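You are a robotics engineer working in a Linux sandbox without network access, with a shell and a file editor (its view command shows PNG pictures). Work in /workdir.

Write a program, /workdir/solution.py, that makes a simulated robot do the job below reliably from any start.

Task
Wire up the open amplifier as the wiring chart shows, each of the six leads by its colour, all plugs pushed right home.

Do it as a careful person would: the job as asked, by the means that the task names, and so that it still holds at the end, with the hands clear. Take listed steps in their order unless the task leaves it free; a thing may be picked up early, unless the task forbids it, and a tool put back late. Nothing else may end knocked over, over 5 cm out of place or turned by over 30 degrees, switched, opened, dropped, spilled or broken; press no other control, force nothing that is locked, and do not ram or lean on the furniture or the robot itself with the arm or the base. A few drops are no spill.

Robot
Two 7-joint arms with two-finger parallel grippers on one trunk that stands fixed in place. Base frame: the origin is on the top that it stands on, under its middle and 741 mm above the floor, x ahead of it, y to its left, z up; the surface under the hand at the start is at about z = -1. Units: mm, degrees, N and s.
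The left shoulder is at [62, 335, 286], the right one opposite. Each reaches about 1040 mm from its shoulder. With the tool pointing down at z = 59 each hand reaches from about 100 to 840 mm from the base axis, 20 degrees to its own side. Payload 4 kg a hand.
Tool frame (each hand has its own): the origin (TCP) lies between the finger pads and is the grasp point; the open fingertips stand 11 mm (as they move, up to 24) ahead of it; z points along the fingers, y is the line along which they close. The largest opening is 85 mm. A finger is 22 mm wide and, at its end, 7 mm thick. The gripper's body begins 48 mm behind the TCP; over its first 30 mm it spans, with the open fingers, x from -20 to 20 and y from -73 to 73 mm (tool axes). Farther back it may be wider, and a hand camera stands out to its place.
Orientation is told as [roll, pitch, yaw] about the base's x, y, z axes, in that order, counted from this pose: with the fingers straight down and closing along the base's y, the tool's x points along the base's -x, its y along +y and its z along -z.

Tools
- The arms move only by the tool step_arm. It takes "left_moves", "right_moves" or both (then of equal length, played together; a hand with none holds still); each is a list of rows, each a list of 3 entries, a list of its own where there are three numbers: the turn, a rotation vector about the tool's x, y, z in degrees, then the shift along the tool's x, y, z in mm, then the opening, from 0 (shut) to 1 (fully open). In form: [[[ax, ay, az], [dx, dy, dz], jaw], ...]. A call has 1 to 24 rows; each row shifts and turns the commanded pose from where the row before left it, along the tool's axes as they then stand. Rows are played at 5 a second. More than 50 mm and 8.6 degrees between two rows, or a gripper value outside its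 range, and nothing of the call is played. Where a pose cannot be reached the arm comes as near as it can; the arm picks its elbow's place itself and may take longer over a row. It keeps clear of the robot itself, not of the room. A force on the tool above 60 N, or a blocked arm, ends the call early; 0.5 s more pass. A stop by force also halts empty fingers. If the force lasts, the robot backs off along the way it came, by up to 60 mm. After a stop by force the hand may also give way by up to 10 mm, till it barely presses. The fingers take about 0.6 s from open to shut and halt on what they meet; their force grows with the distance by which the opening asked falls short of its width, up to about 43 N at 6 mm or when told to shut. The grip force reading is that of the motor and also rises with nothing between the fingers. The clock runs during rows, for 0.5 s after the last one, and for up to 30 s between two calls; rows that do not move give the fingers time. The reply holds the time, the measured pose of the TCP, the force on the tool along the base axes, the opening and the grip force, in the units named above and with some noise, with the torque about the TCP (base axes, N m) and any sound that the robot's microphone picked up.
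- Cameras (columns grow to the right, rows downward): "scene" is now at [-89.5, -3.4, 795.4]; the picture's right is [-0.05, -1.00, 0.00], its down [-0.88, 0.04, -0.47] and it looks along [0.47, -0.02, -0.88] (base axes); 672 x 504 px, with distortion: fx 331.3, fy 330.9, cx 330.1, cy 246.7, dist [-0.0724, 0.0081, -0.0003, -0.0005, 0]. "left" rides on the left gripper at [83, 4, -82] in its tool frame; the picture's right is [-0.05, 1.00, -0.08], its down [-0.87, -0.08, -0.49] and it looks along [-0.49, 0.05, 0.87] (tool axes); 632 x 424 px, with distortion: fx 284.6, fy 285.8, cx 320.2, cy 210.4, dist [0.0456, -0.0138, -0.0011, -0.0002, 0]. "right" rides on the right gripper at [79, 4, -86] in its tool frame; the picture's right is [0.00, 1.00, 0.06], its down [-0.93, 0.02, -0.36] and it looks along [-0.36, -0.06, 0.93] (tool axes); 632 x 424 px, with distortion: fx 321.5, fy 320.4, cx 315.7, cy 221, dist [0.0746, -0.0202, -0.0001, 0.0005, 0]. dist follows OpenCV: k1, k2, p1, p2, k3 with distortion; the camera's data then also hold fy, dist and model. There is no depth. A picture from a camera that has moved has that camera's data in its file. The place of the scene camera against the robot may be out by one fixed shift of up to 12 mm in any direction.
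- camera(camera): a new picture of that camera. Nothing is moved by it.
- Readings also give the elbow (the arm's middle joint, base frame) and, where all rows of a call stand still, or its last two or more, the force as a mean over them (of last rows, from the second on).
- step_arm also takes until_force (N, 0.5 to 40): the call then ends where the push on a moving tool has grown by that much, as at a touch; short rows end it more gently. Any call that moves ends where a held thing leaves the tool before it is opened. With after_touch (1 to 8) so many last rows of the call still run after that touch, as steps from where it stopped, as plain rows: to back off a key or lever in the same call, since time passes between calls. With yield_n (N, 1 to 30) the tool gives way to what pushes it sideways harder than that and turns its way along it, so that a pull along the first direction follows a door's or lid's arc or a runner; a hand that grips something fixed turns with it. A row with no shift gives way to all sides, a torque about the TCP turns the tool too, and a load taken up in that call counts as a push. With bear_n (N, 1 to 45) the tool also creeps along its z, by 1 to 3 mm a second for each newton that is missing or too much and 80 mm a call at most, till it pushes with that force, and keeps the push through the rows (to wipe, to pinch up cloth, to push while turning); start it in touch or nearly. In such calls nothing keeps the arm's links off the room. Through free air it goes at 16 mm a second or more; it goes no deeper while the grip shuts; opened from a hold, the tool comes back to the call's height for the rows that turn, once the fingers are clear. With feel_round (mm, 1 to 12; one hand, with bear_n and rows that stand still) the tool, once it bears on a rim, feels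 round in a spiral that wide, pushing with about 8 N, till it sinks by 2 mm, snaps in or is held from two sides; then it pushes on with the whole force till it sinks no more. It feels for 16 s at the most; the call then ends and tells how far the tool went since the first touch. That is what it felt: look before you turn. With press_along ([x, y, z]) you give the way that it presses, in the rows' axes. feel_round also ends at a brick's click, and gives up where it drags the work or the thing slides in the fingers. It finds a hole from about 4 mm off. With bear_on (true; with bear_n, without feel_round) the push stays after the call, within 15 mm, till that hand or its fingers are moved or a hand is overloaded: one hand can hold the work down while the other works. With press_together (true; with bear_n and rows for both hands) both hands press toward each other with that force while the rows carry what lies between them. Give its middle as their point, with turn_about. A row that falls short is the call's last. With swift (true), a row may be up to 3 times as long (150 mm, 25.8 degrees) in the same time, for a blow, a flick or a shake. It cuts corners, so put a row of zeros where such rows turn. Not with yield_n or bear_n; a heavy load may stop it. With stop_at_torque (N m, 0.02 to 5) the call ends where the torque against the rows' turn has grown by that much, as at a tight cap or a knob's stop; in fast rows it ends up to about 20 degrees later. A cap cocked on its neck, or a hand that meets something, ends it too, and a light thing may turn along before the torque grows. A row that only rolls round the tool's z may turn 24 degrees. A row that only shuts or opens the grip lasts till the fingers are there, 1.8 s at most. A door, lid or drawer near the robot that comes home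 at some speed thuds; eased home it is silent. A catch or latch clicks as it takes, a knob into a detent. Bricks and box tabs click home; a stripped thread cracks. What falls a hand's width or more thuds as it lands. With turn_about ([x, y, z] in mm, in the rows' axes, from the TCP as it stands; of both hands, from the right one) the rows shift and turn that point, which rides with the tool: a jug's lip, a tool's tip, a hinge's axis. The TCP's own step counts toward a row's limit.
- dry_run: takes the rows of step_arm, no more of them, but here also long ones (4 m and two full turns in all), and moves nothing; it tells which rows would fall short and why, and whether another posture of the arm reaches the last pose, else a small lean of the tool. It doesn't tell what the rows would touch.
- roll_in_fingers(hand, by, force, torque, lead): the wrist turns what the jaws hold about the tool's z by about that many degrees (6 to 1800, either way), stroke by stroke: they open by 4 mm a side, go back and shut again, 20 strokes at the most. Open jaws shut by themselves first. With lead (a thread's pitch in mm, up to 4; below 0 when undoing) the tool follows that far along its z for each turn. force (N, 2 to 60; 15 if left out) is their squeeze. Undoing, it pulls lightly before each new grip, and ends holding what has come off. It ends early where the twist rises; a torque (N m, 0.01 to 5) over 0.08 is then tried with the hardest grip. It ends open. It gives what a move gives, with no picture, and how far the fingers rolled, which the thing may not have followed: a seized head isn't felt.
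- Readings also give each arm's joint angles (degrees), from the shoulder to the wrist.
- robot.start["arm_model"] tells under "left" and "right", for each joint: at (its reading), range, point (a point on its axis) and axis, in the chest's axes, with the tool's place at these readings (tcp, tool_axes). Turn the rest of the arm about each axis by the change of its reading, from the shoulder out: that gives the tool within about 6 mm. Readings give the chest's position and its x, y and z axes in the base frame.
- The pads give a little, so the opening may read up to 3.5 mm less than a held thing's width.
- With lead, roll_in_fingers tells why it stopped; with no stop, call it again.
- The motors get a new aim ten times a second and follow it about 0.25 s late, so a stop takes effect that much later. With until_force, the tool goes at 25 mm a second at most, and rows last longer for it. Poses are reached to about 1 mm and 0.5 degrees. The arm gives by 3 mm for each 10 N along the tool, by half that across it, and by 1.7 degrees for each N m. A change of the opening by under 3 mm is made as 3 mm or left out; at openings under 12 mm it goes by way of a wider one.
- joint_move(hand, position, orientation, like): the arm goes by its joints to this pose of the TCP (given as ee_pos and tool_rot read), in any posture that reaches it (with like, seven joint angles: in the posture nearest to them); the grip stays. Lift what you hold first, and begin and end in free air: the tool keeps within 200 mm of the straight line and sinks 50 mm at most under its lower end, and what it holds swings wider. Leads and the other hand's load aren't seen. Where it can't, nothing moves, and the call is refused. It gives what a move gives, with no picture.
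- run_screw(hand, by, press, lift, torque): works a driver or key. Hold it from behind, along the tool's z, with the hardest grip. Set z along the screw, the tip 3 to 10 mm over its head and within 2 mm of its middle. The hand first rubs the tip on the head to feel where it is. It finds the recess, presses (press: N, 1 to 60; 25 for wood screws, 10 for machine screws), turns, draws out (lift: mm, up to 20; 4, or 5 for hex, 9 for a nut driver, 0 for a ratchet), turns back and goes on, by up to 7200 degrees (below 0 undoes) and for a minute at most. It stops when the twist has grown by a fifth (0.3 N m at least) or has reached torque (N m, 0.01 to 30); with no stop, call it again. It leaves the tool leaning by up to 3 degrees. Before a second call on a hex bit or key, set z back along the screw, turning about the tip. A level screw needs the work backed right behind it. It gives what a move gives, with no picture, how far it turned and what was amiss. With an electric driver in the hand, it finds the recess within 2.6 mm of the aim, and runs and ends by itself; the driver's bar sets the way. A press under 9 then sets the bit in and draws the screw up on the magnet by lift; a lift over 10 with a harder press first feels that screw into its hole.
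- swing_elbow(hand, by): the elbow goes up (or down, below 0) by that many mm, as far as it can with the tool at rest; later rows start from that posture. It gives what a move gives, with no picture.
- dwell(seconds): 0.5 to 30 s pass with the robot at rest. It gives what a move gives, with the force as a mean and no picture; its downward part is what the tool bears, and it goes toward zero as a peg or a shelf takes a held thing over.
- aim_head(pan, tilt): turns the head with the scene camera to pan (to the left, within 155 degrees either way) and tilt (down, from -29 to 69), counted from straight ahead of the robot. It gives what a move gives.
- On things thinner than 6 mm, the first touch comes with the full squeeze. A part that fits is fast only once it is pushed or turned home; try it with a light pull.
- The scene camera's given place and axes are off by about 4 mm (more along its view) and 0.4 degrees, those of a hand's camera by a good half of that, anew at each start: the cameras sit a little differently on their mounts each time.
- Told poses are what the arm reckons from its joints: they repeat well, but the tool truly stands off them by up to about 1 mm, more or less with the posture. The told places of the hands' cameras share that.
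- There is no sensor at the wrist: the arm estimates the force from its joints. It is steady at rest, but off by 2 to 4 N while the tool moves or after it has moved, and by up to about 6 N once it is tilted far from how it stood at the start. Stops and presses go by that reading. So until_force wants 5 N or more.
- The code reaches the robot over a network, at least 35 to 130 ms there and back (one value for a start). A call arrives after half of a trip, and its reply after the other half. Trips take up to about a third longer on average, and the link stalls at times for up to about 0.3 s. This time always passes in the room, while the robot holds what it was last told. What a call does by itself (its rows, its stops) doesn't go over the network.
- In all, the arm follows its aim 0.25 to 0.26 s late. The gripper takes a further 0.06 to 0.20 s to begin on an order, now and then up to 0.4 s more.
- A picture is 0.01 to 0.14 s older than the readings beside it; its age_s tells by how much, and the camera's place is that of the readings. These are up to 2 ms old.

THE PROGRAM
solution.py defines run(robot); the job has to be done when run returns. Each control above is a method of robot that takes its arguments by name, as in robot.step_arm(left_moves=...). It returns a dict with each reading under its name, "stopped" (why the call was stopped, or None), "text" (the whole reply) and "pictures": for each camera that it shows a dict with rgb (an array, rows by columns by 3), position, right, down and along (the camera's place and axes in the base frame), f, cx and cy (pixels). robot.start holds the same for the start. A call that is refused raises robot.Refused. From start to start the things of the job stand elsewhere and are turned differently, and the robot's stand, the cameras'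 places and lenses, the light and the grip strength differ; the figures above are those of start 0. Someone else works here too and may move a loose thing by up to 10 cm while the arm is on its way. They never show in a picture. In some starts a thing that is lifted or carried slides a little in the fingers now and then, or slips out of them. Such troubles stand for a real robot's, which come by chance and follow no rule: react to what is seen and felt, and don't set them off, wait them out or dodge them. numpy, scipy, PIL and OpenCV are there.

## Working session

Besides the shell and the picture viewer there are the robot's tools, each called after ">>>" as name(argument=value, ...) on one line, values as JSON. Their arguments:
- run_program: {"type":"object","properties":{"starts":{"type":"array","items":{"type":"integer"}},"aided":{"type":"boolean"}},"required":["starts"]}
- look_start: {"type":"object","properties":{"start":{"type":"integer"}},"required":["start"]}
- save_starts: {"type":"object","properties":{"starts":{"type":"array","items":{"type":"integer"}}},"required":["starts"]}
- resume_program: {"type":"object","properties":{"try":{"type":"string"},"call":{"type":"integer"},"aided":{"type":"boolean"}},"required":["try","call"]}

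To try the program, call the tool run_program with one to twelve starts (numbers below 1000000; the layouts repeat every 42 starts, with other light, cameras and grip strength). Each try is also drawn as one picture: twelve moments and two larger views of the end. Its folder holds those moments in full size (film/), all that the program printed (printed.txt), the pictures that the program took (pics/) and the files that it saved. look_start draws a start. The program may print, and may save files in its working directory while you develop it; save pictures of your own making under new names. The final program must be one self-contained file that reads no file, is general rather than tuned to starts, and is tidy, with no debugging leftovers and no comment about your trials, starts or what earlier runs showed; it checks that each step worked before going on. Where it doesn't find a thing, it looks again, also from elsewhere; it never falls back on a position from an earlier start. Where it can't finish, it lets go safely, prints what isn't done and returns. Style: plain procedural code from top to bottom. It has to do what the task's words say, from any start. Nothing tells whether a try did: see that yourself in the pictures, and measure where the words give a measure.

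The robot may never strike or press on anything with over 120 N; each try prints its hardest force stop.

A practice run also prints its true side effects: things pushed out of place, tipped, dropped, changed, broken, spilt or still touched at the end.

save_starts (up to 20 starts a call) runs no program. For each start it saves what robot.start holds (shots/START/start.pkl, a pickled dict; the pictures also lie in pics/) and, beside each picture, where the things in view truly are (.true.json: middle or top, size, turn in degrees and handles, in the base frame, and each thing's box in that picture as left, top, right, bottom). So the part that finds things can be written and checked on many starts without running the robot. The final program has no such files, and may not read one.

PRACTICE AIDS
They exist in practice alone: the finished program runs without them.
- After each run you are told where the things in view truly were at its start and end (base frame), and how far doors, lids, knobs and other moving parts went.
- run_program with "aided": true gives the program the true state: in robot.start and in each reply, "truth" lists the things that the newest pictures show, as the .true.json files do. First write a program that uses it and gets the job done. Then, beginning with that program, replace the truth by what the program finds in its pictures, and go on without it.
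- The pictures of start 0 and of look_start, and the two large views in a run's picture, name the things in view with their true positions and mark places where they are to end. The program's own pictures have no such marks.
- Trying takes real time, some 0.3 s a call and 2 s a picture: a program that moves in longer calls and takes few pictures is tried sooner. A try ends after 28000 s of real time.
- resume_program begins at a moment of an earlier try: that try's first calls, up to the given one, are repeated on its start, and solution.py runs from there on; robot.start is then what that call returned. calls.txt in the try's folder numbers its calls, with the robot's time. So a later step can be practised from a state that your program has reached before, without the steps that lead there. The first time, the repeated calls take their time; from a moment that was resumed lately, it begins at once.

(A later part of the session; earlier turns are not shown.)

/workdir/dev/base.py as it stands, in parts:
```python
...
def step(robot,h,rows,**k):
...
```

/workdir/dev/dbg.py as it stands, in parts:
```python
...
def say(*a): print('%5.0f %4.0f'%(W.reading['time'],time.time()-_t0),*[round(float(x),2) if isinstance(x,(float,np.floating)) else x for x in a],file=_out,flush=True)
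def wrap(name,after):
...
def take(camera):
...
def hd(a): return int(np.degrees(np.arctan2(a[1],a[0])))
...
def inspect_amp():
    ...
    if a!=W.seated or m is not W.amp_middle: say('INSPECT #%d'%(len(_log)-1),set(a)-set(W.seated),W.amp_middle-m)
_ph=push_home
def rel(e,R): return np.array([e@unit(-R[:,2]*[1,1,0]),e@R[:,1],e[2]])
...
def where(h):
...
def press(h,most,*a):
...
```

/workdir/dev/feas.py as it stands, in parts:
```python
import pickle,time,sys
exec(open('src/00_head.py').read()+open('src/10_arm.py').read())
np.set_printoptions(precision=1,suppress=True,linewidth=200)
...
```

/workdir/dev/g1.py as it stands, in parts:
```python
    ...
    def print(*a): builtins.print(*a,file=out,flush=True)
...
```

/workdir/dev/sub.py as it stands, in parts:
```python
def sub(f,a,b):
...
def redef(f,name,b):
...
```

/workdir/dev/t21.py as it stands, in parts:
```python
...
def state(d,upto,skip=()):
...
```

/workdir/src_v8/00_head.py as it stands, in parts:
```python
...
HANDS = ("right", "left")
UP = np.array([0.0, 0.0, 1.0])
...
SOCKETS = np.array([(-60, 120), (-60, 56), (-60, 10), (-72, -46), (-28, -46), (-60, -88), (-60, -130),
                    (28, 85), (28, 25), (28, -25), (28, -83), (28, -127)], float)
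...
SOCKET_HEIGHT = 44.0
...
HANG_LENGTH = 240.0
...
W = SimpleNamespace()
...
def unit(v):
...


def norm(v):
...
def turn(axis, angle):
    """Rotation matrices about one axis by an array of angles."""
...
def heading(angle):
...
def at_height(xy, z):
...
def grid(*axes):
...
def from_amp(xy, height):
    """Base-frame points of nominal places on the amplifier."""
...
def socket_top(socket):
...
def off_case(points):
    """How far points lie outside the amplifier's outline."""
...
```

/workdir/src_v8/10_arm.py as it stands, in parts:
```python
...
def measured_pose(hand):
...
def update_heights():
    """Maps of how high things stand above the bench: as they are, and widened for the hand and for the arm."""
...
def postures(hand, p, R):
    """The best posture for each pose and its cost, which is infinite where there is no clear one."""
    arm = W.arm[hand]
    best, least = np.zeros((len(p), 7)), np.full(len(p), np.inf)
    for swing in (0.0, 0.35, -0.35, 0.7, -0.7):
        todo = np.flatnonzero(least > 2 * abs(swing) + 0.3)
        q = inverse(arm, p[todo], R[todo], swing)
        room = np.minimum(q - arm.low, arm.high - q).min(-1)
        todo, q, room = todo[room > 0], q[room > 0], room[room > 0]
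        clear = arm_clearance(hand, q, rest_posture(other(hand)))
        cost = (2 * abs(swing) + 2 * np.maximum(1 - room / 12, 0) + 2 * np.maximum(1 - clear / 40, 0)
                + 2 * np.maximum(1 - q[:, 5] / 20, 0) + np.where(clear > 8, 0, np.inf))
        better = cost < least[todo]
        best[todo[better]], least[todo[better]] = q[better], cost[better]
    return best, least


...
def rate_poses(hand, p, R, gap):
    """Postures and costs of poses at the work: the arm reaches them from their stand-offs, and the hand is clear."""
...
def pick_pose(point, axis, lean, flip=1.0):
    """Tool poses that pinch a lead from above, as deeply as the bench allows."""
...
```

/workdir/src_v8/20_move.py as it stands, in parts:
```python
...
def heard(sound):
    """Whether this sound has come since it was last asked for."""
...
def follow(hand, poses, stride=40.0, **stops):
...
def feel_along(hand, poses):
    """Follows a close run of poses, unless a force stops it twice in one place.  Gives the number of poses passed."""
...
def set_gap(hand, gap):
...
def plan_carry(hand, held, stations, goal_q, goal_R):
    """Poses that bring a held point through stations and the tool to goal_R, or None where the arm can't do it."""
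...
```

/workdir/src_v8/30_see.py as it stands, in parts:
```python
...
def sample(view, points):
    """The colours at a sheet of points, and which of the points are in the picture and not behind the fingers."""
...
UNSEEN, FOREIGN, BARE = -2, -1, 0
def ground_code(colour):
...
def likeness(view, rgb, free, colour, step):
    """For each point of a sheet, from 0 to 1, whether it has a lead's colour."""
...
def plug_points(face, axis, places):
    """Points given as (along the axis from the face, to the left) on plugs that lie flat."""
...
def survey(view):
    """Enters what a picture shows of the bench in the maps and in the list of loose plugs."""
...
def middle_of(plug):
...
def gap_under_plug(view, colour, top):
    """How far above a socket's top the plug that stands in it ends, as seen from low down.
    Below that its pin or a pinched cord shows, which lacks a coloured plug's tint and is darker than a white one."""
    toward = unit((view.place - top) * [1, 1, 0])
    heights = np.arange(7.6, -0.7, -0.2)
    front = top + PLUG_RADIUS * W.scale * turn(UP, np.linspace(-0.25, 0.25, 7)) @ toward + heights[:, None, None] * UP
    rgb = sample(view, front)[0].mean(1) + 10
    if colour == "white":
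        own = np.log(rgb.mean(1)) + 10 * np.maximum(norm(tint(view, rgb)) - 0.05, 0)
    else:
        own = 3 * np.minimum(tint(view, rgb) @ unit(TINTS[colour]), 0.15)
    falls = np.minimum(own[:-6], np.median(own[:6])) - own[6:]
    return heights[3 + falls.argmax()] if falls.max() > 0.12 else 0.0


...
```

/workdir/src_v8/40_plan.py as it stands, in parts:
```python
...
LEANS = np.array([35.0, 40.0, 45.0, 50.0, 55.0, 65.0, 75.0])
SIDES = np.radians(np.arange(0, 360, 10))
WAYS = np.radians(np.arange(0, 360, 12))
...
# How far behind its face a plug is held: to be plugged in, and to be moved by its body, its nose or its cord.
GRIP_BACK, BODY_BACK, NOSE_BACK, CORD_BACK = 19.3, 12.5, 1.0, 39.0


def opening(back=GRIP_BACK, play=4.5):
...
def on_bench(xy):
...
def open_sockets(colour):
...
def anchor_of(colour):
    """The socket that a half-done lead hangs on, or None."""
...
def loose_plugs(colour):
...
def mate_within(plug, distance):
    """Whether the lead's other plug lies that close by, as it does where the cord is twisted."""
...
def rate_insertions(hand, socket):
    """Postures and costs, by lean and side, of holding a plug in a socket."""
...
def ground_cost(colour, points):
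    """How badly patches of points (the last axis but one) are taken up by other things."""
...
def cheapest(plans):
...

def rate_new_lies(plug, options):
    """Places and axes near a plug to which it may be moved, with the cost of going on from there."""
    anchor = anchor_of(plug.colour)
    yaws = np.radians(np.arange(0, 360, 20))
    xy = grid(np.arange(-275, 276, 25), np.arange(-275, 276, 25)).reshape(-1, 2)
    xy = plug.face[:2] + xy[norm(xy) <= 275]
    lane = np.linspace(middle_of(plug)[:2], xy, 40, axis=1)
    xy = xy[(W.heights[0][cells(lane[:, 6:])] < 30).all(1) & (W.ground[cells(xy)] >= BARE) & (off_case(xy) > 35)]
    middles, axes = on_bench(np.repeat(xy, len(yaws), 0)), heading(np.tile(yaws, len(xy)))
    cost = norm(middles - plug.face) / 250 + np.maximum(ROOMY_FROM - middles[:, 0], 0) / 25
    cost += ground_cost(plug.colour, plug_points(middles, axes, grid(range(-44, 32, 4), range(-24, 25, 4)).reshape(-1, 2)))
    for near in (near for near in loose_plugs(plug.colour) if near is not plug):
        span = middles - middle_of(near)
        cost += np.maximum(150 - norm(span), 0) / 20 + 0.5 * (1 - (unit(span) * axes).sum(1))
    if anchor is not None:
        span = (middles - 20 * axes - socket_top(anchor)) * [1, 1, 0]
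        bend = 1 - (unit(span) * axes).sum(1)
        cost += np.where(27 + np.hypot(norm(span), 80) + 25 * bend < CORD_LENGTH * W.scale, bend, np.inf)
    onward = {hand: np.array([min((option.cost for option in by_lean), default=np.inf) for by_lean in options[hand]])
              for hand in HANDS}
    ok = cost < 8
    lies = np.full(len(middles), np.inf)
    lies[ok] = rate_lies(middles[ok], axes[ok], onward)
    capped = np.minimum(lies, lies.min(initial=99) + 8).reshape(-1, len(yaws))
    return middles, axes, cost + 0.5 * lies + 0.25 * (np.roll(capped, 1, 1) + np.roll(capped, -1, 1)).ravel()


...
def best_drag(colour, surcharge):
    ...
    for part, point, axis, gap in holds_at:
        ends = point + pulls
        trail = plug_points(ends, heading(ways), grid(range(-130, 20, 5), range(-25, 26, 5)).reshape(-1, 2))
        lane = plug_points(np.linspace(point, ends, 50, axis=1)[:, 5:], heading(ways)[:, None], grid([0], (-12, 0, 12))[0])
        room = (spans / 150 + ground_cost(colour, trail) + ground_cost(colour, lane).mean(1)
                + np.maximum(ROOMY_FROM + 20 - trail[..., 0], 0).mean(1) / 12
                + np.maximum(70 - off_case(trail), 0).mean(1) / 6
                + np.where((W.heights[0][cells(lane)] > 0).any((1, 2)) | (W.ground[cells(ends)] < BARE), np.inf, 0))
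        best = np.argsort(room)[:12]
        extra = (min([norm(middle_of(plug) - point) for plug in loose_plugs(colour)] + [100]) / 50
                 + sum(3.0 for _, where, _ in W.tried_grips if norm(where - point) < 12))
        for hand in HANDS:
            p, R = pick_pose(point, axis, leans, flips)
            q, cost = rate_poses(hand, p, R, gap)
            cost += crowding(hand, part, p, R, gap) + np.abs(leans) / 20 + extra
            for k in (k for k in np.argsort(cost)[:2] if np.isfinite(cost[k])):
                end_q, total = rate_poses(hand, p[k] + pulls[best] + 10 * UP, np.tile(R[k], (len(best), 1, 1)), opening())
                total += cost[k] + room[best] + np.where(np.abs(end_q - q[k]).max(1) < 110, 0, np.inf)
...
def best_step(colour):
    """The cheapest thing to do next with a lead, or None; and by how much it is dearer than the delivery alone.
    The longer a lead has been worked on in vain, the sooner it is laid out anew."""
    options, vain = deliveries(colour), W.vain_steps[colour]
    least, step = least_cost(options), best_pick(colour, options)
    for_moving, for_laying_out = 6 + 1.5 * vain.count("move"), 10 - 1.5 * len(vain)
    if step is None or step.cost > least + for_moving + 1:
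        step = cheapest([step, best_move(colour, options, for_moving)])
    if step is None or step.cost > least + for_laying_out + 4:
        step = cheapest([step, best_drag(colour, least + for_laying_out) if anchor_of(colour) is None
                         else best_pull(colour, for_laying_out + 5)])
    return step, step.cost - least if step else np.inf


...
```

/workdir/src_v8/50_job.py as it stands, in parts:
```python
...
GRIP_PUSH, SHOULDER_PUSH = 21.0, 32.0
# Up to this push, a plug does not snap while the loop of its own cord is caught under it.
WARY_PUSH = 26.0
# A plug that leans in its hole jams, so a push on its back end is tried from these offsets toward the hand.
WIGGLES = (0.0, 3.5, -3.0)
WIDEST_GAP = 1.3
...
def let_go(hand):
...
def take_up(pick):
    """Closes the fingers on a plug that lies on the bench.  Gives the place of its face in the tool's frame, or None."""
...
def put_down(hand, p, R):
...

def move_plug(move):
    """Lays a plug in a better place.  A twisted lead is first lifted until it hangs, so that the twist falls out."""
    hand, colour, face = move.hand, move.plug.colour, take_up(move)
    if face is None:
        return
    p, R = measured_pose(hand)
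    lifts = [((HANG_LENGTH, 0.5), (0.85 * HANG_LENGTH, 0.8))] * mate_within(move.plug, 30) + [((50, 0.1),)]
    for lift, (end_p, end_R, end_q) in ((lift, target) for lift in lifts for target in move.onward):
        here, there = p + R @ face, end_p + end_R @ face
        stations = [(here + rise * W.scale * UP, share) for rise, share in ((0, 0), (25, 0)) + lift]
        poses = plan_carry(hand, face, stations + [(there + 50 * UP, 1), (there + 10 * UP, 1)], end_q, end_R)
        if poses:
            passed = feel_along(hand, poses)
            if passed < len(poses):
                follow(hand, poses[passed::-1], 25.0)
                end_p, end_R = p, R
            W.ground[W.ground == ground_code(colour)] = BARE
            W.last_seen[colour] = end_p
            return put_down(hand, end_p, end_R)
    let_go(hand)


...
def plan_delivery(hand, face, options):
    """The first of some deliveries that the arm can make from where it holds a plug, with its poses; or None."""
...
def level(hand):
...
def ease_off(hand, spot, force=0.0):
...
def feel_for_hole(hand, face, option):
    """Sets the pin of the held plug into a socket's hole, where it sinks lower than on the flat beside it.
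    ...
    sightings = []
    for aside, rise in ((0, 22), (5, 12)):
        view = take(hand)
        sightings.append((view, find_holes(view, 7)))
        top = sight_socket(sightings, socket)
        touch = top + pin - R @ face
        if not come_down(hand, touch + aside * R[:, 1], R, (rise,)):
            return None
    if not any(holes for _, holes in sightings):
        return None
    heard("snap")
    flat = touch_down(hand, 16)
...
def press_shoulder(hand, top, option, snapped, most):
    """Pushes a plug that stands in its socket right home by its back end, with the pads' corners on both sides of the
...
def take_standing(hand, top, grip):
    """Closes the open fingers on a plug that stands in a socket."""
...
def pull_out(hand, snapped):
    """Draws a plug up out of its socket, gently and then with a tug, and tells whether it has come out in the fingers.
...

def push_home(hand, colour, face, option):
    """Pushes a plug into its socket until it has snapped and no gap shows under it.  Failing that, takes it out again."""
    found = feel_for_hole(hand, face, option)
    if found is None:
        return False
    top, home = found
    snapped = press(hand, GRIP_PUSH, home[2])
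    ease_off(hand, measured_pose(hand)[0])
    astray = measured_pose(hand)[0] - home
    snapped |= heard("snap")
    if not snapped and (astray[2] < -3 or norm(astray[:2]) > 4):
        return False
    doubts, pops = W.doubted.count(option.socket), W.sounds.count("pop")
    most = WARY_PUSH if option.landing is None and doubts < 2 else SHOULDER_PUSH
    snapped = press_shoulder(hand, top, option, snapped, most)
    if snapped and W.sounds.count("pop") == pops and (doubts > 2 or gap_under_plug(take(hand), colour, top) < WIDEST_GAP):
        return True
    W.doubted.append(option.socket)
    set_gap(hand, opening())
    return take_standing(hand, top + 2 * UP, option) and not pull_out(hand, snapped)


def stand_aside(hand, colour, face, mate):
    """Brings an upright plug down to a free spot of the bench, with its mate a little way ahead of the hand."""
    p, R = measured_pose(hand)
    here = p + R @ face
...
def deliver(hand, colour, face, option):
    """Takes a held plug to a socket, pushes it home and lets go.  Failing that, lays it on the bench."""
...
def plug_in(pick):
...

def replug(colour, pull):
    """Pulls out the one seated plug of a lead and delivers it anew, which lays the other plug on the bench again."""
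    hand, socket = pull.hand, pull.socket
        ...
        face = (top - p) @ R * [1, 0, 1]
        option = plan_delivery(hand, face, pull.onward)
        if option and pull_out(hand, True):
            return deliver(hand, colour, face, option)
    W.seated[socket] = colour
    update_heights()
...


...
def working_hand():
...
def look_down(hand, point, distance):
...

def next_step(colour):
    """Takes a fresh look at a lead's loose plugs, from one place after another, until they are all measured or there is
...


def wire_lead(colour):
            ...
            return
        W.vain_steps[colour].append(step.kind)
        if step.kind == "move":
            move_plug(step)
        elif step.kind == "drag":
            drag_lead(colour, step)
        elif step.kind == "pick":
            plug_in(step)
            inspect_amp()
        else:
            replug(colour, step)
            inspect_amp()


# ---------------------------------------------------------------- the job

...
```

View /tmp/m.png

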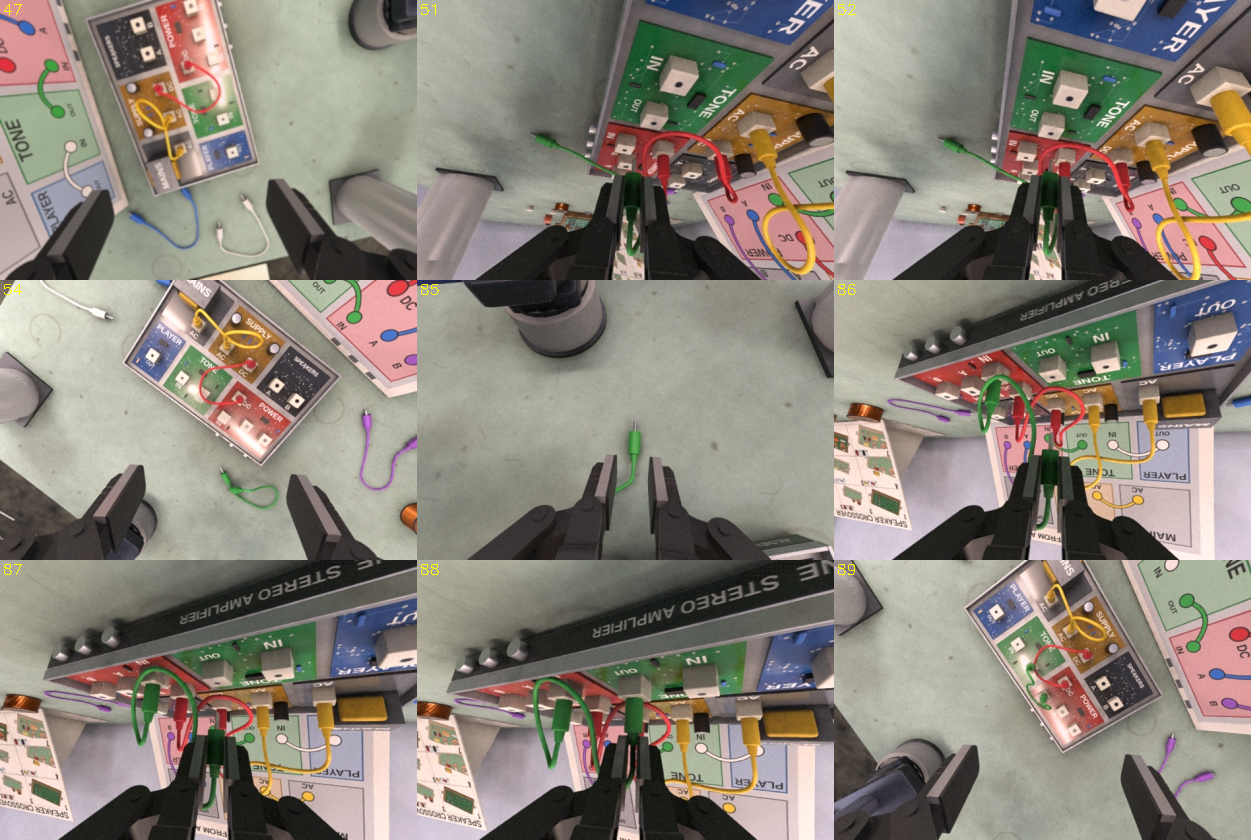

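```bash
cd /workdir && cat > /tmp/e.py <<'EOF'
exec(open('dev/sub.py').read())
A,P,J,S='src/10_arm.py','src/40_plan.py','src/50_job.py','src/30_see.py'
sub(A,"""                + 2 * np.maximum(1 - q[:, 5] / 20, 0) + np.where(clear > 8, 0, np.inf))""",
"""                + 2 * np.maximum(1 - q[:, 5] / 20, 0) + np.maximum(q[:, 0] - 80, 0) / 8 + np.where(clear > 8, 0, np.inf))""")
sub(S,"heights = np.arange(7.6, -0.7, -0.2)","heights = np.arange(6.4, -0.7, -0.2)")
sub(J,"""# Up to this push, a plug does not snap while the loop of its own cord is caught under it.
WARY_PUSH = 26.0
""","""# A plug with a cord caught under it seldom snaps up to the first of these pushes, and never up to the second.
WARY_PUSH, GENTLE_PUSH = 26.0, 19.0
# A plug that has yet to snap is held at least this far out by its socket's detent, unless it rests on something soft.
DETENT_HEIGHT = 1.6
""")
sub(J,"""    if not any(holes for _, holes in sightings):
        return None
""","")
redef(J,'push_home','''
def push_home(hand, colour, face, option):
    """Pushes a plug into its socket until it has snapped and no gap shows under it, or else takes it out again."""
    found = feel_for_hole(hand, face, option)
    if found is None:
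        return False
    top, home = found
    snapped = press(hand, GRIP_PUSH, home[2])
    at_detent = level(hand) > home[2] + DETENT_HEIGHT
    ease_off(hand, measured_pose(hand)[0])
    astray = measured_pose(hand)[0] - home
    snapped |= heard("snap")
    if not snapped and (astray[2] < -3 or norm(astray[:2]) > 4):
        return False
    doubts, pops = W.doubted.count(option.socket), W.sounds.count("pop")
    most = WARY_PUSH if option.landing is None and doubts < 2 else SHOULDER_PUSH
    snapped = press_shoulder(hand, top, option, snapped, most if at_detent or doubts > 3 else GENTLE_PUSH)
    set_gap(hand, opening())
    stays = snapped and W.sounds.count("pop") == pops
    if stays and (doubts > 3 or gap_under_plug(take(hand), colour, top) < WIDEST_GAP):
        return True
    W.doubted.append(option.socket)
    W.vain_steps[colour] += ["pinch"] * bool(snapped or not at_detent)
    return take_standing(hand, top + 2 * UP, option) and not pull_out(hand, snapped)
''')
redef(J,'move_plug','''
def plan_laying(hand, face, lifts, targets):
    """Poses that take a held plug up by the first lift, and over to the first target, that the arm can make; or None.
    A lift is a run of rises with their shares of the turn."""
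    p, R = measured_pose(hand)
    for lift, (end_p, end_R, end_q) in ((lift, target) for lift in lifts for target in targets):
        here, there = p + R @ face, end_p + end_R @ face
        stations = [(here + rise * W.scale * UP, share) for rise, share in ((0, 0), (25, 0)) + lift]
        stations += [(at_height(there, here[2] + 50), 1), (there + 10 * UP, 1)]
        poses = plan_carry(hand, face, stations, end_q, end_R)
        if poses:
            return poses
    return None


def lay_down(hand, colour, poses):
    """Carries a plug along poses and sets it on the bench under the last; if it snags, back where it came from."""
    p, R = measured_pose(hand)
    passed = feel_along(hand, poses)
    if passed == len(poses):
        p, R = poses[-1][0] - 10 * UP, poses[-1][1]
    else:
        follow(hand, poses[passed::-1], 25.0)
    W.ground[W.ground == ground_code(colour)] = BARE
    W.last_seen[colour] = p
    put_down(hand, p, R)


def move_plug(move):
    """Lays a plug in a better place.  A twisted lead is first lifted until it hangs, so that the twist falls out."""
    face = take_up(move)
    if face is not None:
        lifts = [((HANG_LENGTH, 0.5), (0.85 * HANG_LENGTH, 0.8))] * mate_within(move.plug, 60) + [((50, 0.1),)]
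        poses = plan_laying(move.hand, face, lifts, move.onward)
        if poses:
            lay_down(move.hand, move.plug.colour, poses)
        else:
            let_go(move.hand)
''')
sub(J,'''def replug(colour, pull):
    """Pulls out the one seated plug of a lead and delivers it anew, which lays the other plug on the bench again."""''',
'''def unplug(colour, pull):
    """Pulls out a plug and lays it on the bench.  If its mate is loose, it is delivered anew instead, which lays that
    one out afresh."""''')
sub(J,'''        option = plan_delivery(hand, face, pull.onward)
        if option and pull_out(hand, True):
            return deliver(hand, colour, face, option)
''','''        if anchor_of(colour) is None:
            option = plan_delivery(hand, face, pull.onward)
            if option and pull_out(hand, True):
                return deliver(hand, colour, face, option)
        else:
            poses = plan_laying(hand, face, [((60, 0), (85, 0.2))], pull.onward)
            if poses and pull_out(hand, True):
                return lay_down(hand, colour, poses)
''')
sub(J,'''def next_step(colour):''','''def clear_socket(socket):
    """Unplugs a finished lead whose loop is seen to lie across an empty socket.  It is wired again later."""
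    view = look_down(working_hand(), socket_top(socket) + 5 * UP, 230)
    top = from_amp(SOCKETS[socket] + grid(np.arange(-6.5, 6.6, 0.5), np.arange(-6.5, 6.6, 0.5)), SOCKET_HEIGHT)
    for colour in (colour for colour in W.wiring if view and colour != "white" and not open_sockets(colour)):
        pull = likeness(view, *sample(view, top), colour, 0.5).mean() > 0.04 and best_take_out(colour, socket)
        if pull:
            unplug(colour, pull)
            inspect_amp()
            for bench_view in filter(None, [colour in W.last_seen and look_down(pull.hand, W.last_seen[colour], 260)]):
                survey(bench_view)


def next_step(colour):''')
sub(J,'''        elif step.kind == "pick":
            plug_in(step)
            inspect_amp()
        else:
            replug(colour, step)
            inspect_amp()
''','''        elif step.kind == "pick":
            plug_in(step)
            inspect_amp()
        else:
            unplug(colour, step)
            inspect_amp()
        for socket in set(W.doubted[doubts:]) - set(W.seated):
            clear_socket(socket)
''')
sub(J,'''        W.vain_steps[colour].append(step.kind)
''','''        W.vain_steps[colour].append(step.kind)
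        doubts = len(W.doubted)
''')
sub(P,'''def rate_new_lies(plug, options):''','''def best_take_out(colour, blocked):
    """The cheapest way to lay one plug of a finished lead back on the bench, its cord clear of a socket; or None."""
    pulls = []
    ways, twists = grid(WAYS, (-0.7, 0, 0.7)).reshape(-1, 2).T
    for socket in W.wiring[colour]:
        del W.seated[socket]
        update_heights()
        anchor = socket_top(anchor_of(colour))
        points, axes = on_bench(anchor + 155 * W.scale * heading(ways)), heading(ways + twists)
        room = (ground_cost(colour, plug_points(points, axes, AROUND_PLUG)) + np.maximum(50 - off_case(points), 0) / 4
                + 6 * (heading(ways) @ unit(socket_top(blocked) - anchor) > 0.9) + np.abs(twists))
        for hand in HANDS:
            q, cost = rate_insertions(hand, socket)
            for k, j in enumerate(cost.argmin(1)):
                p, R = pick_pose(points, axes, LEANS[k])
                end_q, total = rate_poses(hand, p, R, opening())
                total += cost[k, j] + room + np.abs(end_q - q[k, j]).max(1) / 80
                targets = [(p[i], R[i], end_q[i]) for i in np.argsort(total)[:8] if np.isfinite(total[i])]
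                pulls.append(SimpleNamespace(cost=total.min(), hand=hand, socket=socket, side=heading(SIDES[j]),
                                             lean=LEANS[k], onward=targets))
        W.seated[socket] = colour
    update_heights()
    return cheapest(pulls)


def rate_new_lies(plug, options):''')
sub(P,"plug_points(middles, axes, grid(range(-44, 32, 4), range(-24, 25, 4)).reshape(-1, 2)))","plug_points(middles, axes, AROUND_PLUG))")
sub(P,"""12.5, 1.0, 39.0
""","""12.5, 1.0, 39.0
AROUND_PLUG = grid(range(-44, 32, 4), range(-24, 25, 4)).reshape(-1, 2)
""")
sub(P,"""    for_moving, for_laying_out = 6 + 1.5 * vain.count("move"), 10 - 1.5 * len(vain)
""","""    for_moving, for_laying_out = 6 + 1.5 * vain.count("move"), 10 - 1.5 * len(vain)
    if anchor_of(colour) is not None:
        for_laying_out -= 8 * vain.count("pinch")
    elif any(mate_within(plug, 30) for plug in loose_plugs(colour)):
        for_laying_out += 6
""")
sub(P,"""    The longer a lead has been worked on in vain, the sooner it is laid out anew.\"\"\"""",
"""    The longer a lead has been worked on in vain, the sooner it is laid out anew; but no drag takes a twist out.\"\"\"""")
sub(P,"""        best = np.argsort(room)[:12]
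""","""        for plug, radius in ((plug, radius) for plug in loose_plugs(colour) for radius in (20, 40)):
            room += ground_cost(colour, (middle_of(plug) + pulls)[:, None] + radius * heading(WAYS))
        best = np.argsort(room)[:12]
""")
EOF
python /tmp/e.py && cat >> dev/dbg.py <<'EOF'
wrap('best_take_out',lambda r,c,s:say('  TAKEOUT',c,s,r and (r.hand,r.socket,r.lean,r.cost,r.onward[0][0])))
wrap('clear_socket',lambda r,s:say('  CLEARED',s,'#%d'%(len(_log)-1),W.seated))
wrap('plan_laying',lambda r,*a:r or say('  NO LAYING'))
EOF
cat > dev/t44.py <<'EOF'
src=open('dev/t21.py').read().split("if __name__")[0];exec(src)
V=state('runs/033_start165',[4,5,6,10,11,12])
W.ground[np.isin(W.ground,[ground_code(c) for c in('red','yellow','green')])]=BARE
W.seated={7:'yellow',8:'yellow',4:'red',9:'red'};update_heights();survey(V[54])
for n in (47,54,69,76):
    v=V[n]
    print(n,{s:round(float(likeness(v,*sample(v,from_amp(SOCKETS[s]+grid(np.arange(-6.5,6.6,.5),np.arange(-6.5,6.6,.5)),SOCKET_HEIGHT)),'red',.5).mean()),2) for s in range(12)})
t=time.time();r=best_take_out('red',2);print(r.hand,r.socket,r.lean,hd(r.side),r.cost,[x[0] for x in r.onward],time.time()-t)
W.seated[3]='green';update_heights()
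t=time.time();r=best_take_out('red',2);print(r.hand,r.socket,r.lean,hd(r.side),r.cost,[x[0] for x in r.onward],time.time()-t)
EOF
python dev/t44.py; cat dev/t41.py
```

```text
47 {0: 0.0, 1: 0.0, 2: 0.1, 3: 0.0, 4: 0.72, 5: 0.0, 6: 0.0, 7: 0.0, 8: 0.01, 9: 0.77, 10: 0.0, 11: 0.0}
54 {0: 0.0, 1: 0.0, 2: 0.25, 3: 0.0, 4: 0.62, 5: 0.0, 6: 0.0, 7: 0.0, 8: 0.0, 9: 0.82, 10: 0.0, 11: 0.0}
69 {0: 0.0, 1: 0.0, 2: 0.16, 3: 0.0, 4: 0.63, 5: 0.0, 6: 0.0, 7: 0.0, 8: 0.0, 9: 0.84, 10: 0.0, 11: 0.0}
76 {0: 0.0, 1: 0.0, 2: 0.17, 3: 0.0, 4: 0.69, 5: 0.0, 6: 0.0, 7: 0.0, 8: 0.01, 9: 0.84, 10: 0.0, 11: 0.0}
right 9 40.0 -60 5.536701937748164 [array([206.94, -16.42,  21.91]), array([202.89,  12.26,  21.91]), array([202.89,  22.14,  21.91]), array([204.89,  -6.76,  21.91]), array([216.87, -43.64,  21.91]), array([204.89,  41.16,  21.91]), array([206.94,  50.82,  21.91]), array([216.87,  78.03,  21.91])] 0.9610533714294434
right 9 35.0 -80 7.902976473410415 [array([215.76,  77.71,  22.4 ]), array([205.92, -15.88,  22.4 ]), array([202.  ,  21.39,  22.4 ]), array([202.  ,  13.01,  22.4 ]), array([204.18,  42.07,  22.4 ]), array([215.76, -43.32,  22.4 ]), array([205.92,  50.27,  22.4 ]), array([204.18,  -7.68,  22.4 ])] 0.944441556930542
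__name__='x'
exec(open('dev/t21.py').read())
def case(d,pics,seated,c):
    V=state(d,[]);W.seated={s:k for k in seated for s in W.wiring[k]};update_heights()
    for i in pics: survey(V[i])
    for k in seated: forget_lead(k,0)
    update_heights();W.vain_steps={k:[] for k in TINTS}
    fresh=loose_plugs(c);W.plugs=[p for p in W.plugs if p.colour!=c]+list(filter(None,[refine_plug([V[pics[-1]]],p) for p in fresh]))
    t=time.time();s,e=best_step(c);print(d,pics[-1],[(middle_of(p).round(),hd(p.axis)) for p in loose_plugs(c)],'\n   ',show(s),getattr(s,'back',0),getattr(s,'flip',0),s and s.gap,round(e,1),s.kind=='move' and s.onward[0][0],round(time.time()-t))
for n in (50,61,63,68,75): case('runs/032_start32',[6,7,8,12,13,14,n],['yellow','white'],'red')
for n in (134,137,162,165): case('runs/032_start75',[6,7,8,12,13,14,n],['yellow','white','red'],'green')
for n in (100,104,111): case('runs/032_start36',[4,5,6,10,11,12,n],['yellow','white','red','green','blue'],'purple')
```

```bash
cd /workdir && cat > /tmp/e.py <<'EOF'
exec(open('dev/sub.py').read())
J='src/50_job.py'
sub(J,'''            inspect_amp()
            for bench_view in filter(None, [colour in W.last_seen and look_down(pull.hand, W.last_seen[colour], 260)]):
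                survey(bench_view)
''','''            laid = look_down(pull.hand, on_bench(pull.onward[0][0]), 280)
            if laid:
                survey(laid)
            inspect_amp()
''')
EOF
python /tmp/e.py; awk 'length>123{print FILENAME": "FNR": "length}' src/*.py; python -m pyflakes --version 2>/dev/null; python dev/t41.py 2>&1 | tail -26; sh dev/mk.sh
```

```text
runs/032_start32 50 [(array([ 260., -338.,   -1.]), -141), (array([ 264., -323.,   -1.]), -171)] 
    ('move', 'left', np.float64(17.9), np.float64(25.0), array([ 259.67, -338.29,   -1.06])) 1.0 1.0 21.189600927674768 11.6 [ 172.29 -451.25   19.59] 7
runs/032_start32 61 [] 
    ('drag', 'right', np.float64(20.8), None, (array([ 265.18, -467.82,   -5.66]), array([ 18.82, 179.01,   0.  ]))) 0 0 21.189600927674768 14.6 False 4
runs/032_start32 63 [(array([ 216., -321.,   -1.]), -161), (array([ 227., -305.,   -1.]), 154)] 
    ('move', 'left', np.float64(16.2), np.float64(25.0), array([ 215.59, -321.07,   -1.06])) 1.0 1.0 21.189600927674768 9.9 [ 430.39 -406.05   19.59] 7
runs/032_start32 68 [] 
    ('drag', 'right', np.float64(20.5), None, (array([ 272.71, -436.1 ,   -5.66]), array([-13.59, 129.29,   0.  ]))) 0 0 21.189600927674768 14.3 False 4
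runs/032_start32 75 [] 
    ('drag', 'right', np.float64(20.5), None, (array([ 254.98, -408.29,   -5.66]), array([ 13.59, 129.29,   0.  ]))) 0 0 21.189600927674768 14.2 False 5
runs/032_start75 134 [(array([292.,  45.,  -2.]), 51), (array([276.,  34.,  -2.]), 68)] 
    ('move', 'left', np.float64(23.8), np.float64(25.0), array([292.45,  44.81,  -2.35])) 1.0 1.0 21.543399229429397 10.1 [430.23   8.57  18.13] 7
runs/032_start75 137 [(array([496.,   2.,  -2.]), 34), (array([478.,   4.,  -2.]), 75)] 
    ('move', 'left', np.float64(25.1), np.float64(45.0), array([495.97,   1.71,  -2.35])) 1.0 1.0 21.543399229429397 11.2 [332.39  60.6   16.57] 5
runs/032_start75 162 [(array([467., -89.,  -2.]), 63), (array([ 475., -104.,   -2.]), 18)] 
    ('move', 'right', np.float64(28.4), np.float64(0.0), array([466.79, -88.52,  -2.35])) 1.0 1.0 21.543399229429397 14.6 [324.31  58.5   15.68] 5
runs/032_start75 165 [(array([ 359., -159.,   -2.]), 63), (array([ 367., -174.,   -2.]), 18)] 
    ('move', 'left', np.float64(25.7), np.float64(25.0), array([ 359.23, -159.14,   -2.35])) 1.0 1.0 21.543399229429397 11.8 [418.03   7.52  18.13] 6
runs/032_start36 100 [(array([480., -59.,   1.]), 62), (array([486., -81.,   1.]), 40)] 
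    ('move', 'left', np.float64(15.9), np.float64(20.0), array([479.58, -58.74,   0.7 ])) 1.0 -1.0 21.292365528195273 9.0 [363.49   7.67  21.2 ] 7
runs/032_start36 104 [(array([618., -79.,   1.]), 55), (array([621., -99.,   1.]), 15)] 
    ('move', 'left', np.float64(24.0), np.float64(45.0), array([621.31, -99.03,   0.7 ])) 39.0 1.0 21.292365528195273 17.0 [415.77 -25.66  19.75] 6
runs/032_start36 111 [(array([509., -41.,   1.]), 45), (array([507., -62.,   1.]), -1)] 
    ('move', 'left', np.float64(23.0), np.float64(45.0), array([506.54, -62.44,   0.7 ])) 39.0 1.0 21.292365528195273 16.7 [ 461.32 -176.02   19.75] 6
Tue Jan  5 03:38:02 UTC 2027
```

>>> run_program(starts=[165,176,39,32,126,53,75,207], aided=true)

```text
start 165: the program ran to its end; ended at 1628 s after 892 calls; force stops 0; side effects: none; picture: runs/034_start165/film.png
truly, at the start (base frame, mm): yellow lead middle [157.0, 213.0, -2.0]; yellow plug middle [109.0, 143.0, 2.0], turned -8.0 degrees; yellow plug middle [205.0, 140.0, 2.0], turned -169.0 degrees; red lead middle [196.0, -273.0, -2.0]; red plug middle [146.0, -216.0, 2.0], turned 5.0 degrees; red plug middle [223.0, -189.0, 2.0], turned 6.0 degrees; white lead middle [295.0, 377.0, -2.0]; white plug middle [286.0, 286.0, 2.0], turned 28.0 degrees; white plug middle [350.0, 336.0, 2.0], turned -12.0 degrees; green lead middle [341.0, -217.0, -2.0]; green plug middle [277.0, -188.0, 2.0], turned 30.0 degrees; green plug middle [315.0, -129.0, 2.0], turned 40.0 degrees; blue lead middle [425.0, 317.0, -2.0]; blue plug middle [398.0, 237.0, 2.0], turned -165.0 degrees; blue plug middle [501.0, 265.0, 2.0], turned -147.0 degrees; purple lead middle [417.0, -257.0, -2.0]
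truly, at the end (base frame, mm): yellow lead middle [409.0, 131.0, 64.0]; yellow plug middle [387.0, 87.0, 48.0], turned -128.0 degrees; yellow plug middle [383.0, 142.0, 47.0], turned -143.0 degrees; red lead middle [343.0, 50.0, 58.0]; red plug middle [391.0, 41.0, 47.0], turned 165.0 degrees; red plug middle [341.0, 18.0, 47.0], turned 122.0 degrees; white lead middle [304.0, 151.0, 63.0]; white plug middle [304.0, 109.0, 45.0], turned 59.0 degrees; white plug middle [299.0, 168.0, 45.0], turned 77.0 degrees; green lead middle [336.0, 53.0, 92.0]; green plug middle [307.0, 67.0, 47.0], turned 5.0 degrees; green plug middle [301.0, 14.0, 45.0], turned -62.0 degrees; blue lead middle [352.0, -15.0, 112.0]; blue plug middle [396.0, -12.0, 47.0], turned -95.0 degrees; blue plug middle [315.0, -23.0, 47.0], turned -29.0 degrees; purple lead middle [333.0, -63.0, 104.0]

start 176: the program ran to its end; ended at 3329 s after 1759 calls; force stops 0; side effects: none; picture: runs/034_start176/film.png
truly, at the start (base frame, mm): yellow lead middle [78.0, 662.0, 0.0]; yellow plug middle [58.0, 590.0, 4.0], turned 15.0 degrees; yellow plug middle [132.0, 589.0, 4.0], turned -147.0 degrees; red lead middle [165.0, 137.0, 0.0]; red plug middle [124.0, 215.0, 4.0], turned -175.0 degrees; red plug middle [229.0, 204.0, 4.0], turned -29.0 degrees; white lead middle [346.0, 768.0, 0.0]; white plug middle [299.0, 720.0, 4.0], turned -24.0 degrees; white plug middle [322.0, 679.0, 4.0], turned 156.0 degrees; green lead middle [349.0, 102.0, 1.0]; green plug middle [283.0, 154.0, 4.0], turned 55.0 degrees; green plug middle [322.0, 176.0, 4.0], turned 23.0 degrees; blue lead middle [453.0, 781.0, 0.0]; blue plug middle [416.0, 750.0, 4.0], turned -173.0 degrees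; blue plug middle [444.0, 681.0, 4.0], turned 152.0 degrees; purple lead middle [390.0, 110.0, 2.0]
truly, at the end (base frame, mm): yellow lead middle [353.0, 483.0, 83.0]; yellow plug middle [342.0, 470.0, 57.0], turned 163.0 degrees; yellow plug middle [338.0, 534.0, 57.0], turned 151.0 degrees; red lead middle [288.0, 395.0, 76.0]; red plug middle [287.0, 389.0, 57.0], turned -163.0 degrees; red plug middle [345.0, 416.0, 57.0], turned -115.0 degrees; white lead middle [244.0, 515.0, 74.0]; white plug middle [246.0, 497.0, 54.0], turned -22.0 degrees; white plug middle [241.0, 566.0, 54.0], turned 135.0 degrees; green lead middle [250.0, 434.0, 87.0]; green plug middle [239.0, 386.0, 54.0], turned -79.0 degrees; green plug middle [248.0, 447.0, 54.0], turned 178.0 degrees; blue lead middle [282.0, 343.0, 97.0]; blue plug middle [255.0, 342.0, 57.0], turned -94.0 degrees; blue plug middle [349.0, 353.0, 57.0], turned 54.0 degrees; purple lead middle [292.0, 282.0, 79.0]

start 39: the program ran to its end; ended at 1692 s after 923 calls; force stops 0; side effects: none; picture: runs/034_start39/film.png
truly, at the start (base frame, mm): yellow lead middle [157.0, 213.0, -2.0]; yellow plug middle [109.0, 143.0, 2.0], turned -8.0 degrees; yellow plug middle [205.0, 140.0, 2.0], turned -169.0 degrees; red lead middle [196.0, -273.0, -2.0]; red plug middle [146.0, -216.0, 2.0], turned 5.0 degrees; red plug middle [223.0, -189.0, 2.0], turned 6.0 degrees; white lead middle [295.0, 377.0, -2.0]; white plug middle [286.0, 287.0, 2.0], turned 28.0 degrees; white plug middle [350.0, 336.0, 2.0], turned -12.0 degrees; green lead middle [341.0, -217.0, -2.0]; green plug middle [277.0, -188.0, 2.0], turned 30.0 degrees; green plug middle [315.0, -129.0, 2.0], turned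 40.0 degrees; blue lead middle [425.0, 317.0, -2.0]; blue plug middle [398.0, 237.0, 2.0], turned -165.0 degrees; blue plug middle [501.0, 265.0, 2.0], turned -147.0 degrees; purple lead middle [417.0, -257.0, -2.0]
truly, at the end (base frame, mm): yellow lead middle [399.0, 131.0, 79.0]; yellow plug middle [387.0, 87.0, 47.0], turned 175.0 degrees; yellow plug middle [383.0, 142.0, 47.0], turned -143.0 degrees; red lead middle [345.0, 51.0, 63.0]; red plug middle [391.0, 41.0, 47.0], turned 161.0 degrees; white lead middle [304.0, 151.0, 60.0]; white plug middle [304.0, 109.0, 45.0], turned 64.0 degrees; white plug middle [299.0, 168.0, 45.0], turned 76.0 degrees; green lead middle [336.0, 52.0, 90.0]; green plug middle [307.0, 67.0, 45.0], turned -6.0 degrees; green plug middle [301.0, 14.0, 45.0], turned -62.0 degrees; blue lead middle [350.0, -18.0, 110.0]; blue plug middle [315.0, -23.0, 47.0], turned -32.0 degrees; purple lead middle [348.0, -29.0, 90.0]; purple plug middle [399.0, -52.0, 47.0], turned -144.0 degrees; purple plug middle [318.0, -62.0, 47.0], turned -172.0 degrees

start 32: the program ran to its end; ended at 1595 s after 834 calls; force stops 0; side effects: none; picture: runs/034_start32/film.png
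truly, at the start (base frame, mm): yellow lead middle [159.0, 296.0, -4.0]; yellow plug middle [155.0, 212.0, -1.0], turned -151.0 degrees; yellow plug middle [212.0, 245.0, -1.0], turned -149.0 degrees; red lead middle [147.0, -279.0, -3.0]; red plug middle [170.0, -205.0, -1.0], turned -16.0 degrees; red plug middle [128.0, -217.0, -1.0], turned 1.0 degrees; white lead middle [289.0, 282.0, -4.0]; white plug middle [280.0, 201.0, -1.0], turned 16.0 degrees; white plug middle [312.0, 211.0, -1.0], turned 161.0 degrees; green lead middle [364.0, -297.0, -4.0]; green plug middle [312.0, -237.0, -1.0], turned -164.0 degrees; green plug middle [348.0, -220.0, -1.0], turned 36.0 degrees; blue lead middle [348.0, 286.0, -4.0]; blue plug middle [349.0, 190.0, -1.0], turned -15.0 degrees; blue plug middle [421.0, 278.0, -1.0], turned -125.0 degrees; purple lead middle [448.0, -276.0, -4.0]
truly, at the end (base frame, mm): yellow lead middle [306.0, 78.0, 73.0]; yellow plug middle [310.0, 20.0, 46.0], turned -85.0 degrees; yellow plug middle [298.0, 76.0, 45.0], turned -129.0 degrees; red lead middle [278.0, -24.0, 72.0]; red plug middle [273.0, -57.0, 45.0], turned -67.0 degrees; white lead middle [201.0, 65.0, 115.0]; white plug middle [209.0, 91.0, 43.0], turned -109.0 degrees; white plug middle [222.0, 31.0, 43.0], turned 96.0 degrees; green lead middle [266.0, -45.0, 91.0]; green plug middle [232.0, -66.0, 43.0], turned 43.0 degrees; green plug middle [232.0, -11.0, 43.0], turned -144.0 degrees; blue lead middle [283.0, -99.0, 111.0]; blue plug middle [252.0, -102.0, 45.0], turned -18.0 degrees; blue plug middle [332.0, -79.0, 45.0], turned -30.0 degrees; purple lead middle [285.0, -129.0, 64.0]; purple plug middle [261.0, -141.0, 45.0], turned 172.0 degrees

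start 126: the program ran to its end; ended at 1799 s after 1014 calls; force stops 0; side effects: none; picture: runs/034_start126/film.png
truly, at the start (base frame, mm): yellow lead middle [219.0, 217.0, 2.0]; yellow plug middle [190.0, 173.0, 5.0], turned 163.0 degrees; yellow plug middle [180.0, 138.0, 5.0], turned -49.0 degrees; red lead middle [103.0, -96.0, 1.0]; red plug middle [110.0, -8.0, 5.0], turned 142.0 degrees; red plug middle [99.0, -64.0, 5.0], turned -132.0 degrees; white lead middle [355.0, 295.0, 2.0]; white plug middle [391.0, 230.0, 5.0], turned 87.0 degrees; white plug middle [429.0, 251.0, 5.0], turned -138.0 degrees; green lead middle [308.0, -272.0, 2.0]; green plug middle [271.0, -236.0, 5.0], turned -37.0 degrees; green plug middle [341.0, -173.0, 5.0], turned 20.0 degrees; blue lead middle [500.0, 327.0, 2.0]; blue plug middle [449.0, 311.0, 5.0], turned -180.0 degrees; blue plug middle [476.0, 232.0, 5.0], turned 138.0 degrees; purple lead middle [379.0, -297.0, 2.0]
truly, at the end (base frame, mm): yellow lead middle [378.0, 121.0, 89.0]; yellow plug middle [387.0, 62.0, 56.0], turned -123.0 degrees; yellow plug middle [392.0, 123.0, 56.0], turned -144.0 degrees; red lead middle [334.0, 12.0, 82.0]; red plug middle [383.0, 10.0, 56.0], turned -78.0 degrees; red plug middle [324.0, -7.0, 56.0], turned 103.0 degrees; white lead middle [325.0, 117.0, 107.0]; white plug middle [305.0, 166.0, 53.0], turned -144.0 degrees; white plug middle [300.0, 101.0, 53.0], turned -42.0 degrees; green lead middle [320.0, 29.0, 105.0]; green plug middle [296.0, 53.0, 53.0], turned -28.0 degrees; green plug middle [279.0, -3.0, 53.0], turned -63.0 degrees; blue lead middle [317.0, -54.0, 77.0]; blue plug middle [288.0, -47.0, 56.0], turned -27.0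 degrees; blue plug middle [378.0, -49.0, 56.0], turned 85.0 degrees; purple lead middle [332.0, -82.0, 60.0]

start 53: the program ran to its end; ended at 1576 s after 894 calls; force stops 0; side effects: none; picture: runs/034_start53/film.png
truly, at the start (base frame, mm): yellow lead middle [354.0, 396.0, -7.0]; yellow plug middle [303.0, 339.0, -4.0], turned -39.0 degrees; yellow plug middle [364.0, 318.0, -4.0], turned -172.0 degrees; red lead middle [229.0, -214.0, -7.0]; red plug middle [185.0, -126.0, -4.0], turned -174.0 degrees; red plug middle [301.0, -167.0, -4.0], turned -11.0 degrees; white lead middle [405.0, 376.0, -7.0]; white plug middle [390.0, 293.0, -4.0], turned 6.0 degrees; white plug middle [438.0, 309.0, -4.0], turned -158.0 degrees; green lead middle [357.0, -242.0, -7.0]; green plug middle [358.0, -163.0, -4.0], turned 150.0 degrees; green plug middle [397.0, -173.0, -4.0], turned -5.0 degrees; blue lead middle [515.0, 335.0, -7.0]; blue plug middle [571.0, 268.0, -4.0], turned 76.0 degrees; blue plug middle [564.0, 313.0, -4.0], turned 13.0 degrees; purple lead middle [383.0, -302.0, -6.0]
truly, at the end (base frame, mm): yellow lead middle [383.0, 139.0, 65.0]; yellow plug middle [400.0, 156.0, 42.0], turned -133.0 degrees; red lead middle [343.0, 65.0, 104.0]; red plug middle [389.0, 54.0, 42.0], turned 163.0 degrees; red plug middle [335.0, 39.0, 42.0], turned 72.0 degrees; white lead middle [326.0, 144.0, 53.0]; white plug middle [321.0, 197.0, 40.0], turned 77.0 degrees; white plug middle [315.0, 138.0, 40.0], turned -129.0 degrees; green lead middle [323.0, 71.0, 104.0]; green plug middle [311.0, 95.0, 40.0], turned 81.0 degrees; green plug middle [294.0, 43.0, 40.0], turned 97.0 degrees; blue lead middle [324.0, 26.0, 90.0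]; blue plug middle [384.0, -1.0, 42.0], turned -139.0 degrees; blue plug middle [301.0, 3.0, 42.0], turned -36.0 degrees; purple lead middle [320.0, -37.0, 106.0]; purple plug middle [379.0, -42.0, 42.0], turned 133.0 degrees

start 75: the program ran to its end; ended at 2113 s after 1150 calls; force stops 0; side effects: none; picture: runs/034_start75/film.png
truly, at the start (base frame, mm): yellow lead middle [88.0, 541.0, -5.0]; red lead middle [99.0, 24.0, -5.0]; red plug middle [88.0, 91.0, -2.0], turned -56.0 degrees; red plug middle [185.0, 72.0, -2.0], turned -10.0 degrees; white lead middle [255.0, 581.0, -5.0]; white plug middle [286.0, 497.0, -2.0], turned 51.0 degrees; white plug middle [329.0, 559.0, -2.0], turned 167.0 degrees; green lead middle [260.0, -25.0, -2.0]; green plug middle [295.0, 51.0, -1.0], turned -178.0 degrees; green plug middle [276.0, 40.0, -2.0], turned 172.0 degrees; blue lead middle [401.0, 553.0, -5.0]; blue plug middle [335.0, 514.0, -2.0], turned -31.0 degrees; blue plug middle [396.0, 463.0, -2.0], turned 154.0 degrees; purple lead middle [385.0, -79.0, -5.0]; purple plug middle [353.0, 16.0, -2.0], turned 179.0 degrees; purple plug middle [438.0, -36.0, -2.0], turned -179.0 degrees
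truly, at the end (base frame, mm): yellow lead middle [374.0, 326.0, 74.0]; yellow plug middle [342.0, 341.0, 47.0], turned -163.0 degrees; yellow plug middle [339.0, 282.0, 47.0], turned -56.0 degrees; red lead middle [288.0, 209.0, 90.0]; red plug middle [336.0, 233.0, 46.0], turned -79.0 degrees; red plug middle [280.0, 216.0, 46.0], turned 139.0 degrees; white lead middle [265.0, 363.0, 63.0]; white plug middle [254.0, 317.0, 44.0], turned 94.0 degrees; green lead middle [224.0, 261.0, 61.0]; green plug middle [237.0, 218.0, 44.0], turned 152.0 degrees; green plug middle [251.0, 272.0, 44.0], turned -25.0 degrees; blue lead middle [272.0, 177.0, 63.0]; blue plug middle [246.0, 176.0, 46.0], turned -48.0 degrees; blue plug middle [333.0, 176.0, 47.0], turned 62.0 degrees; purple lead middle [268.0, 152.0, 102.0]; purple plug middle [244.0, 135.0, 46.0], turned 121.0 degrees

start 207: the program ran to its end; ended at 2554 s after 1360 calls; force stops 0; side effects: none; picture: runs/034_start207/film.png
truly, at the start (base frame, mm): yellow lead middle [157.0, 213.0, -2.0]; yellow plug middle [109.0, 143.0, 2.0], turned -8.0 degrees; yellow plug middle [205.0, 140.0, 2.0], turned -169.0 degrees; red lead middle [196.0, -273.0, -2.0]; red plug middle [146.0, -216.0, 2.0], turned 5.0 degrees; red plug middle [223.0, -189.0, 2.0], turned 6.0 degrees; white lead middle [295.0, 377.0, -2.0]; white plug middle [286.0, 287.0, 2.0], turned 28.0 degrees; white plug middle [350.0, 336.0, 2.0], turned -12.0 degrees; green lead middle [341.0, -217.0, -2.0]; green plug middle [277.0, -188.0, 2.0], turned 30.0 degrees; green plug middle [315.0, -129.0, 2.0], turned 40.0 degrees; blue lead middle [425.0, 317.0, -2.0]; blue plug middle [398.0, 237.0, 2.0], turned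 -165.0 degrees; blue plug middle [501.0, 265.0, 2.0], turned -147.0 degrees; purple lead middle [417.0, -257.0, -2.0]
truly, at the end (base frame, mm): yellow lead middle [436.0, 87.0, 69.0]; yellow plug middle [411.0, 47.0, 47.0], turned -123.0 degrees; yellow plug middle [403.0, 101.0, 47.0], turned -144.0 degrees; red lead middle [412.0, -46.0, 81.0]; red plug middle [369.0, -26.0, 47.0], turned 140.0 degrees; red plug middle [418.0, 1.0, 47.0], turned -64.0 degrees; white lead middle [304.0, 129.0, 39.0]; white plug middle [292.0, 107.0, 28.0], turned -17.0 degrees; white plug middle [320.0, 104.0, 28.0], turned 127.0 degrees; green lead middle [315.0, -26.0, 68.0]; green plug middle [332.0, 21.0, 45.0], turned 32.0 degrees; green plug middle [329.0, -32.0, 45.0], turned -72.0 degrees; blue lead middle [392.0, -28.0, 91.0]; blue plug middle [425.0, -52.0, 47.0], turned -82.0 degrees; blue plug middle [346.0, -69.0, 47.0], turned -8.0 degrees; purple lead middle [362.0, -99.0, 99.0]
Not done: the white lead is not plugged into PLAYER OUT.
Not done: the white lead is not plugged into TONE IN.
```

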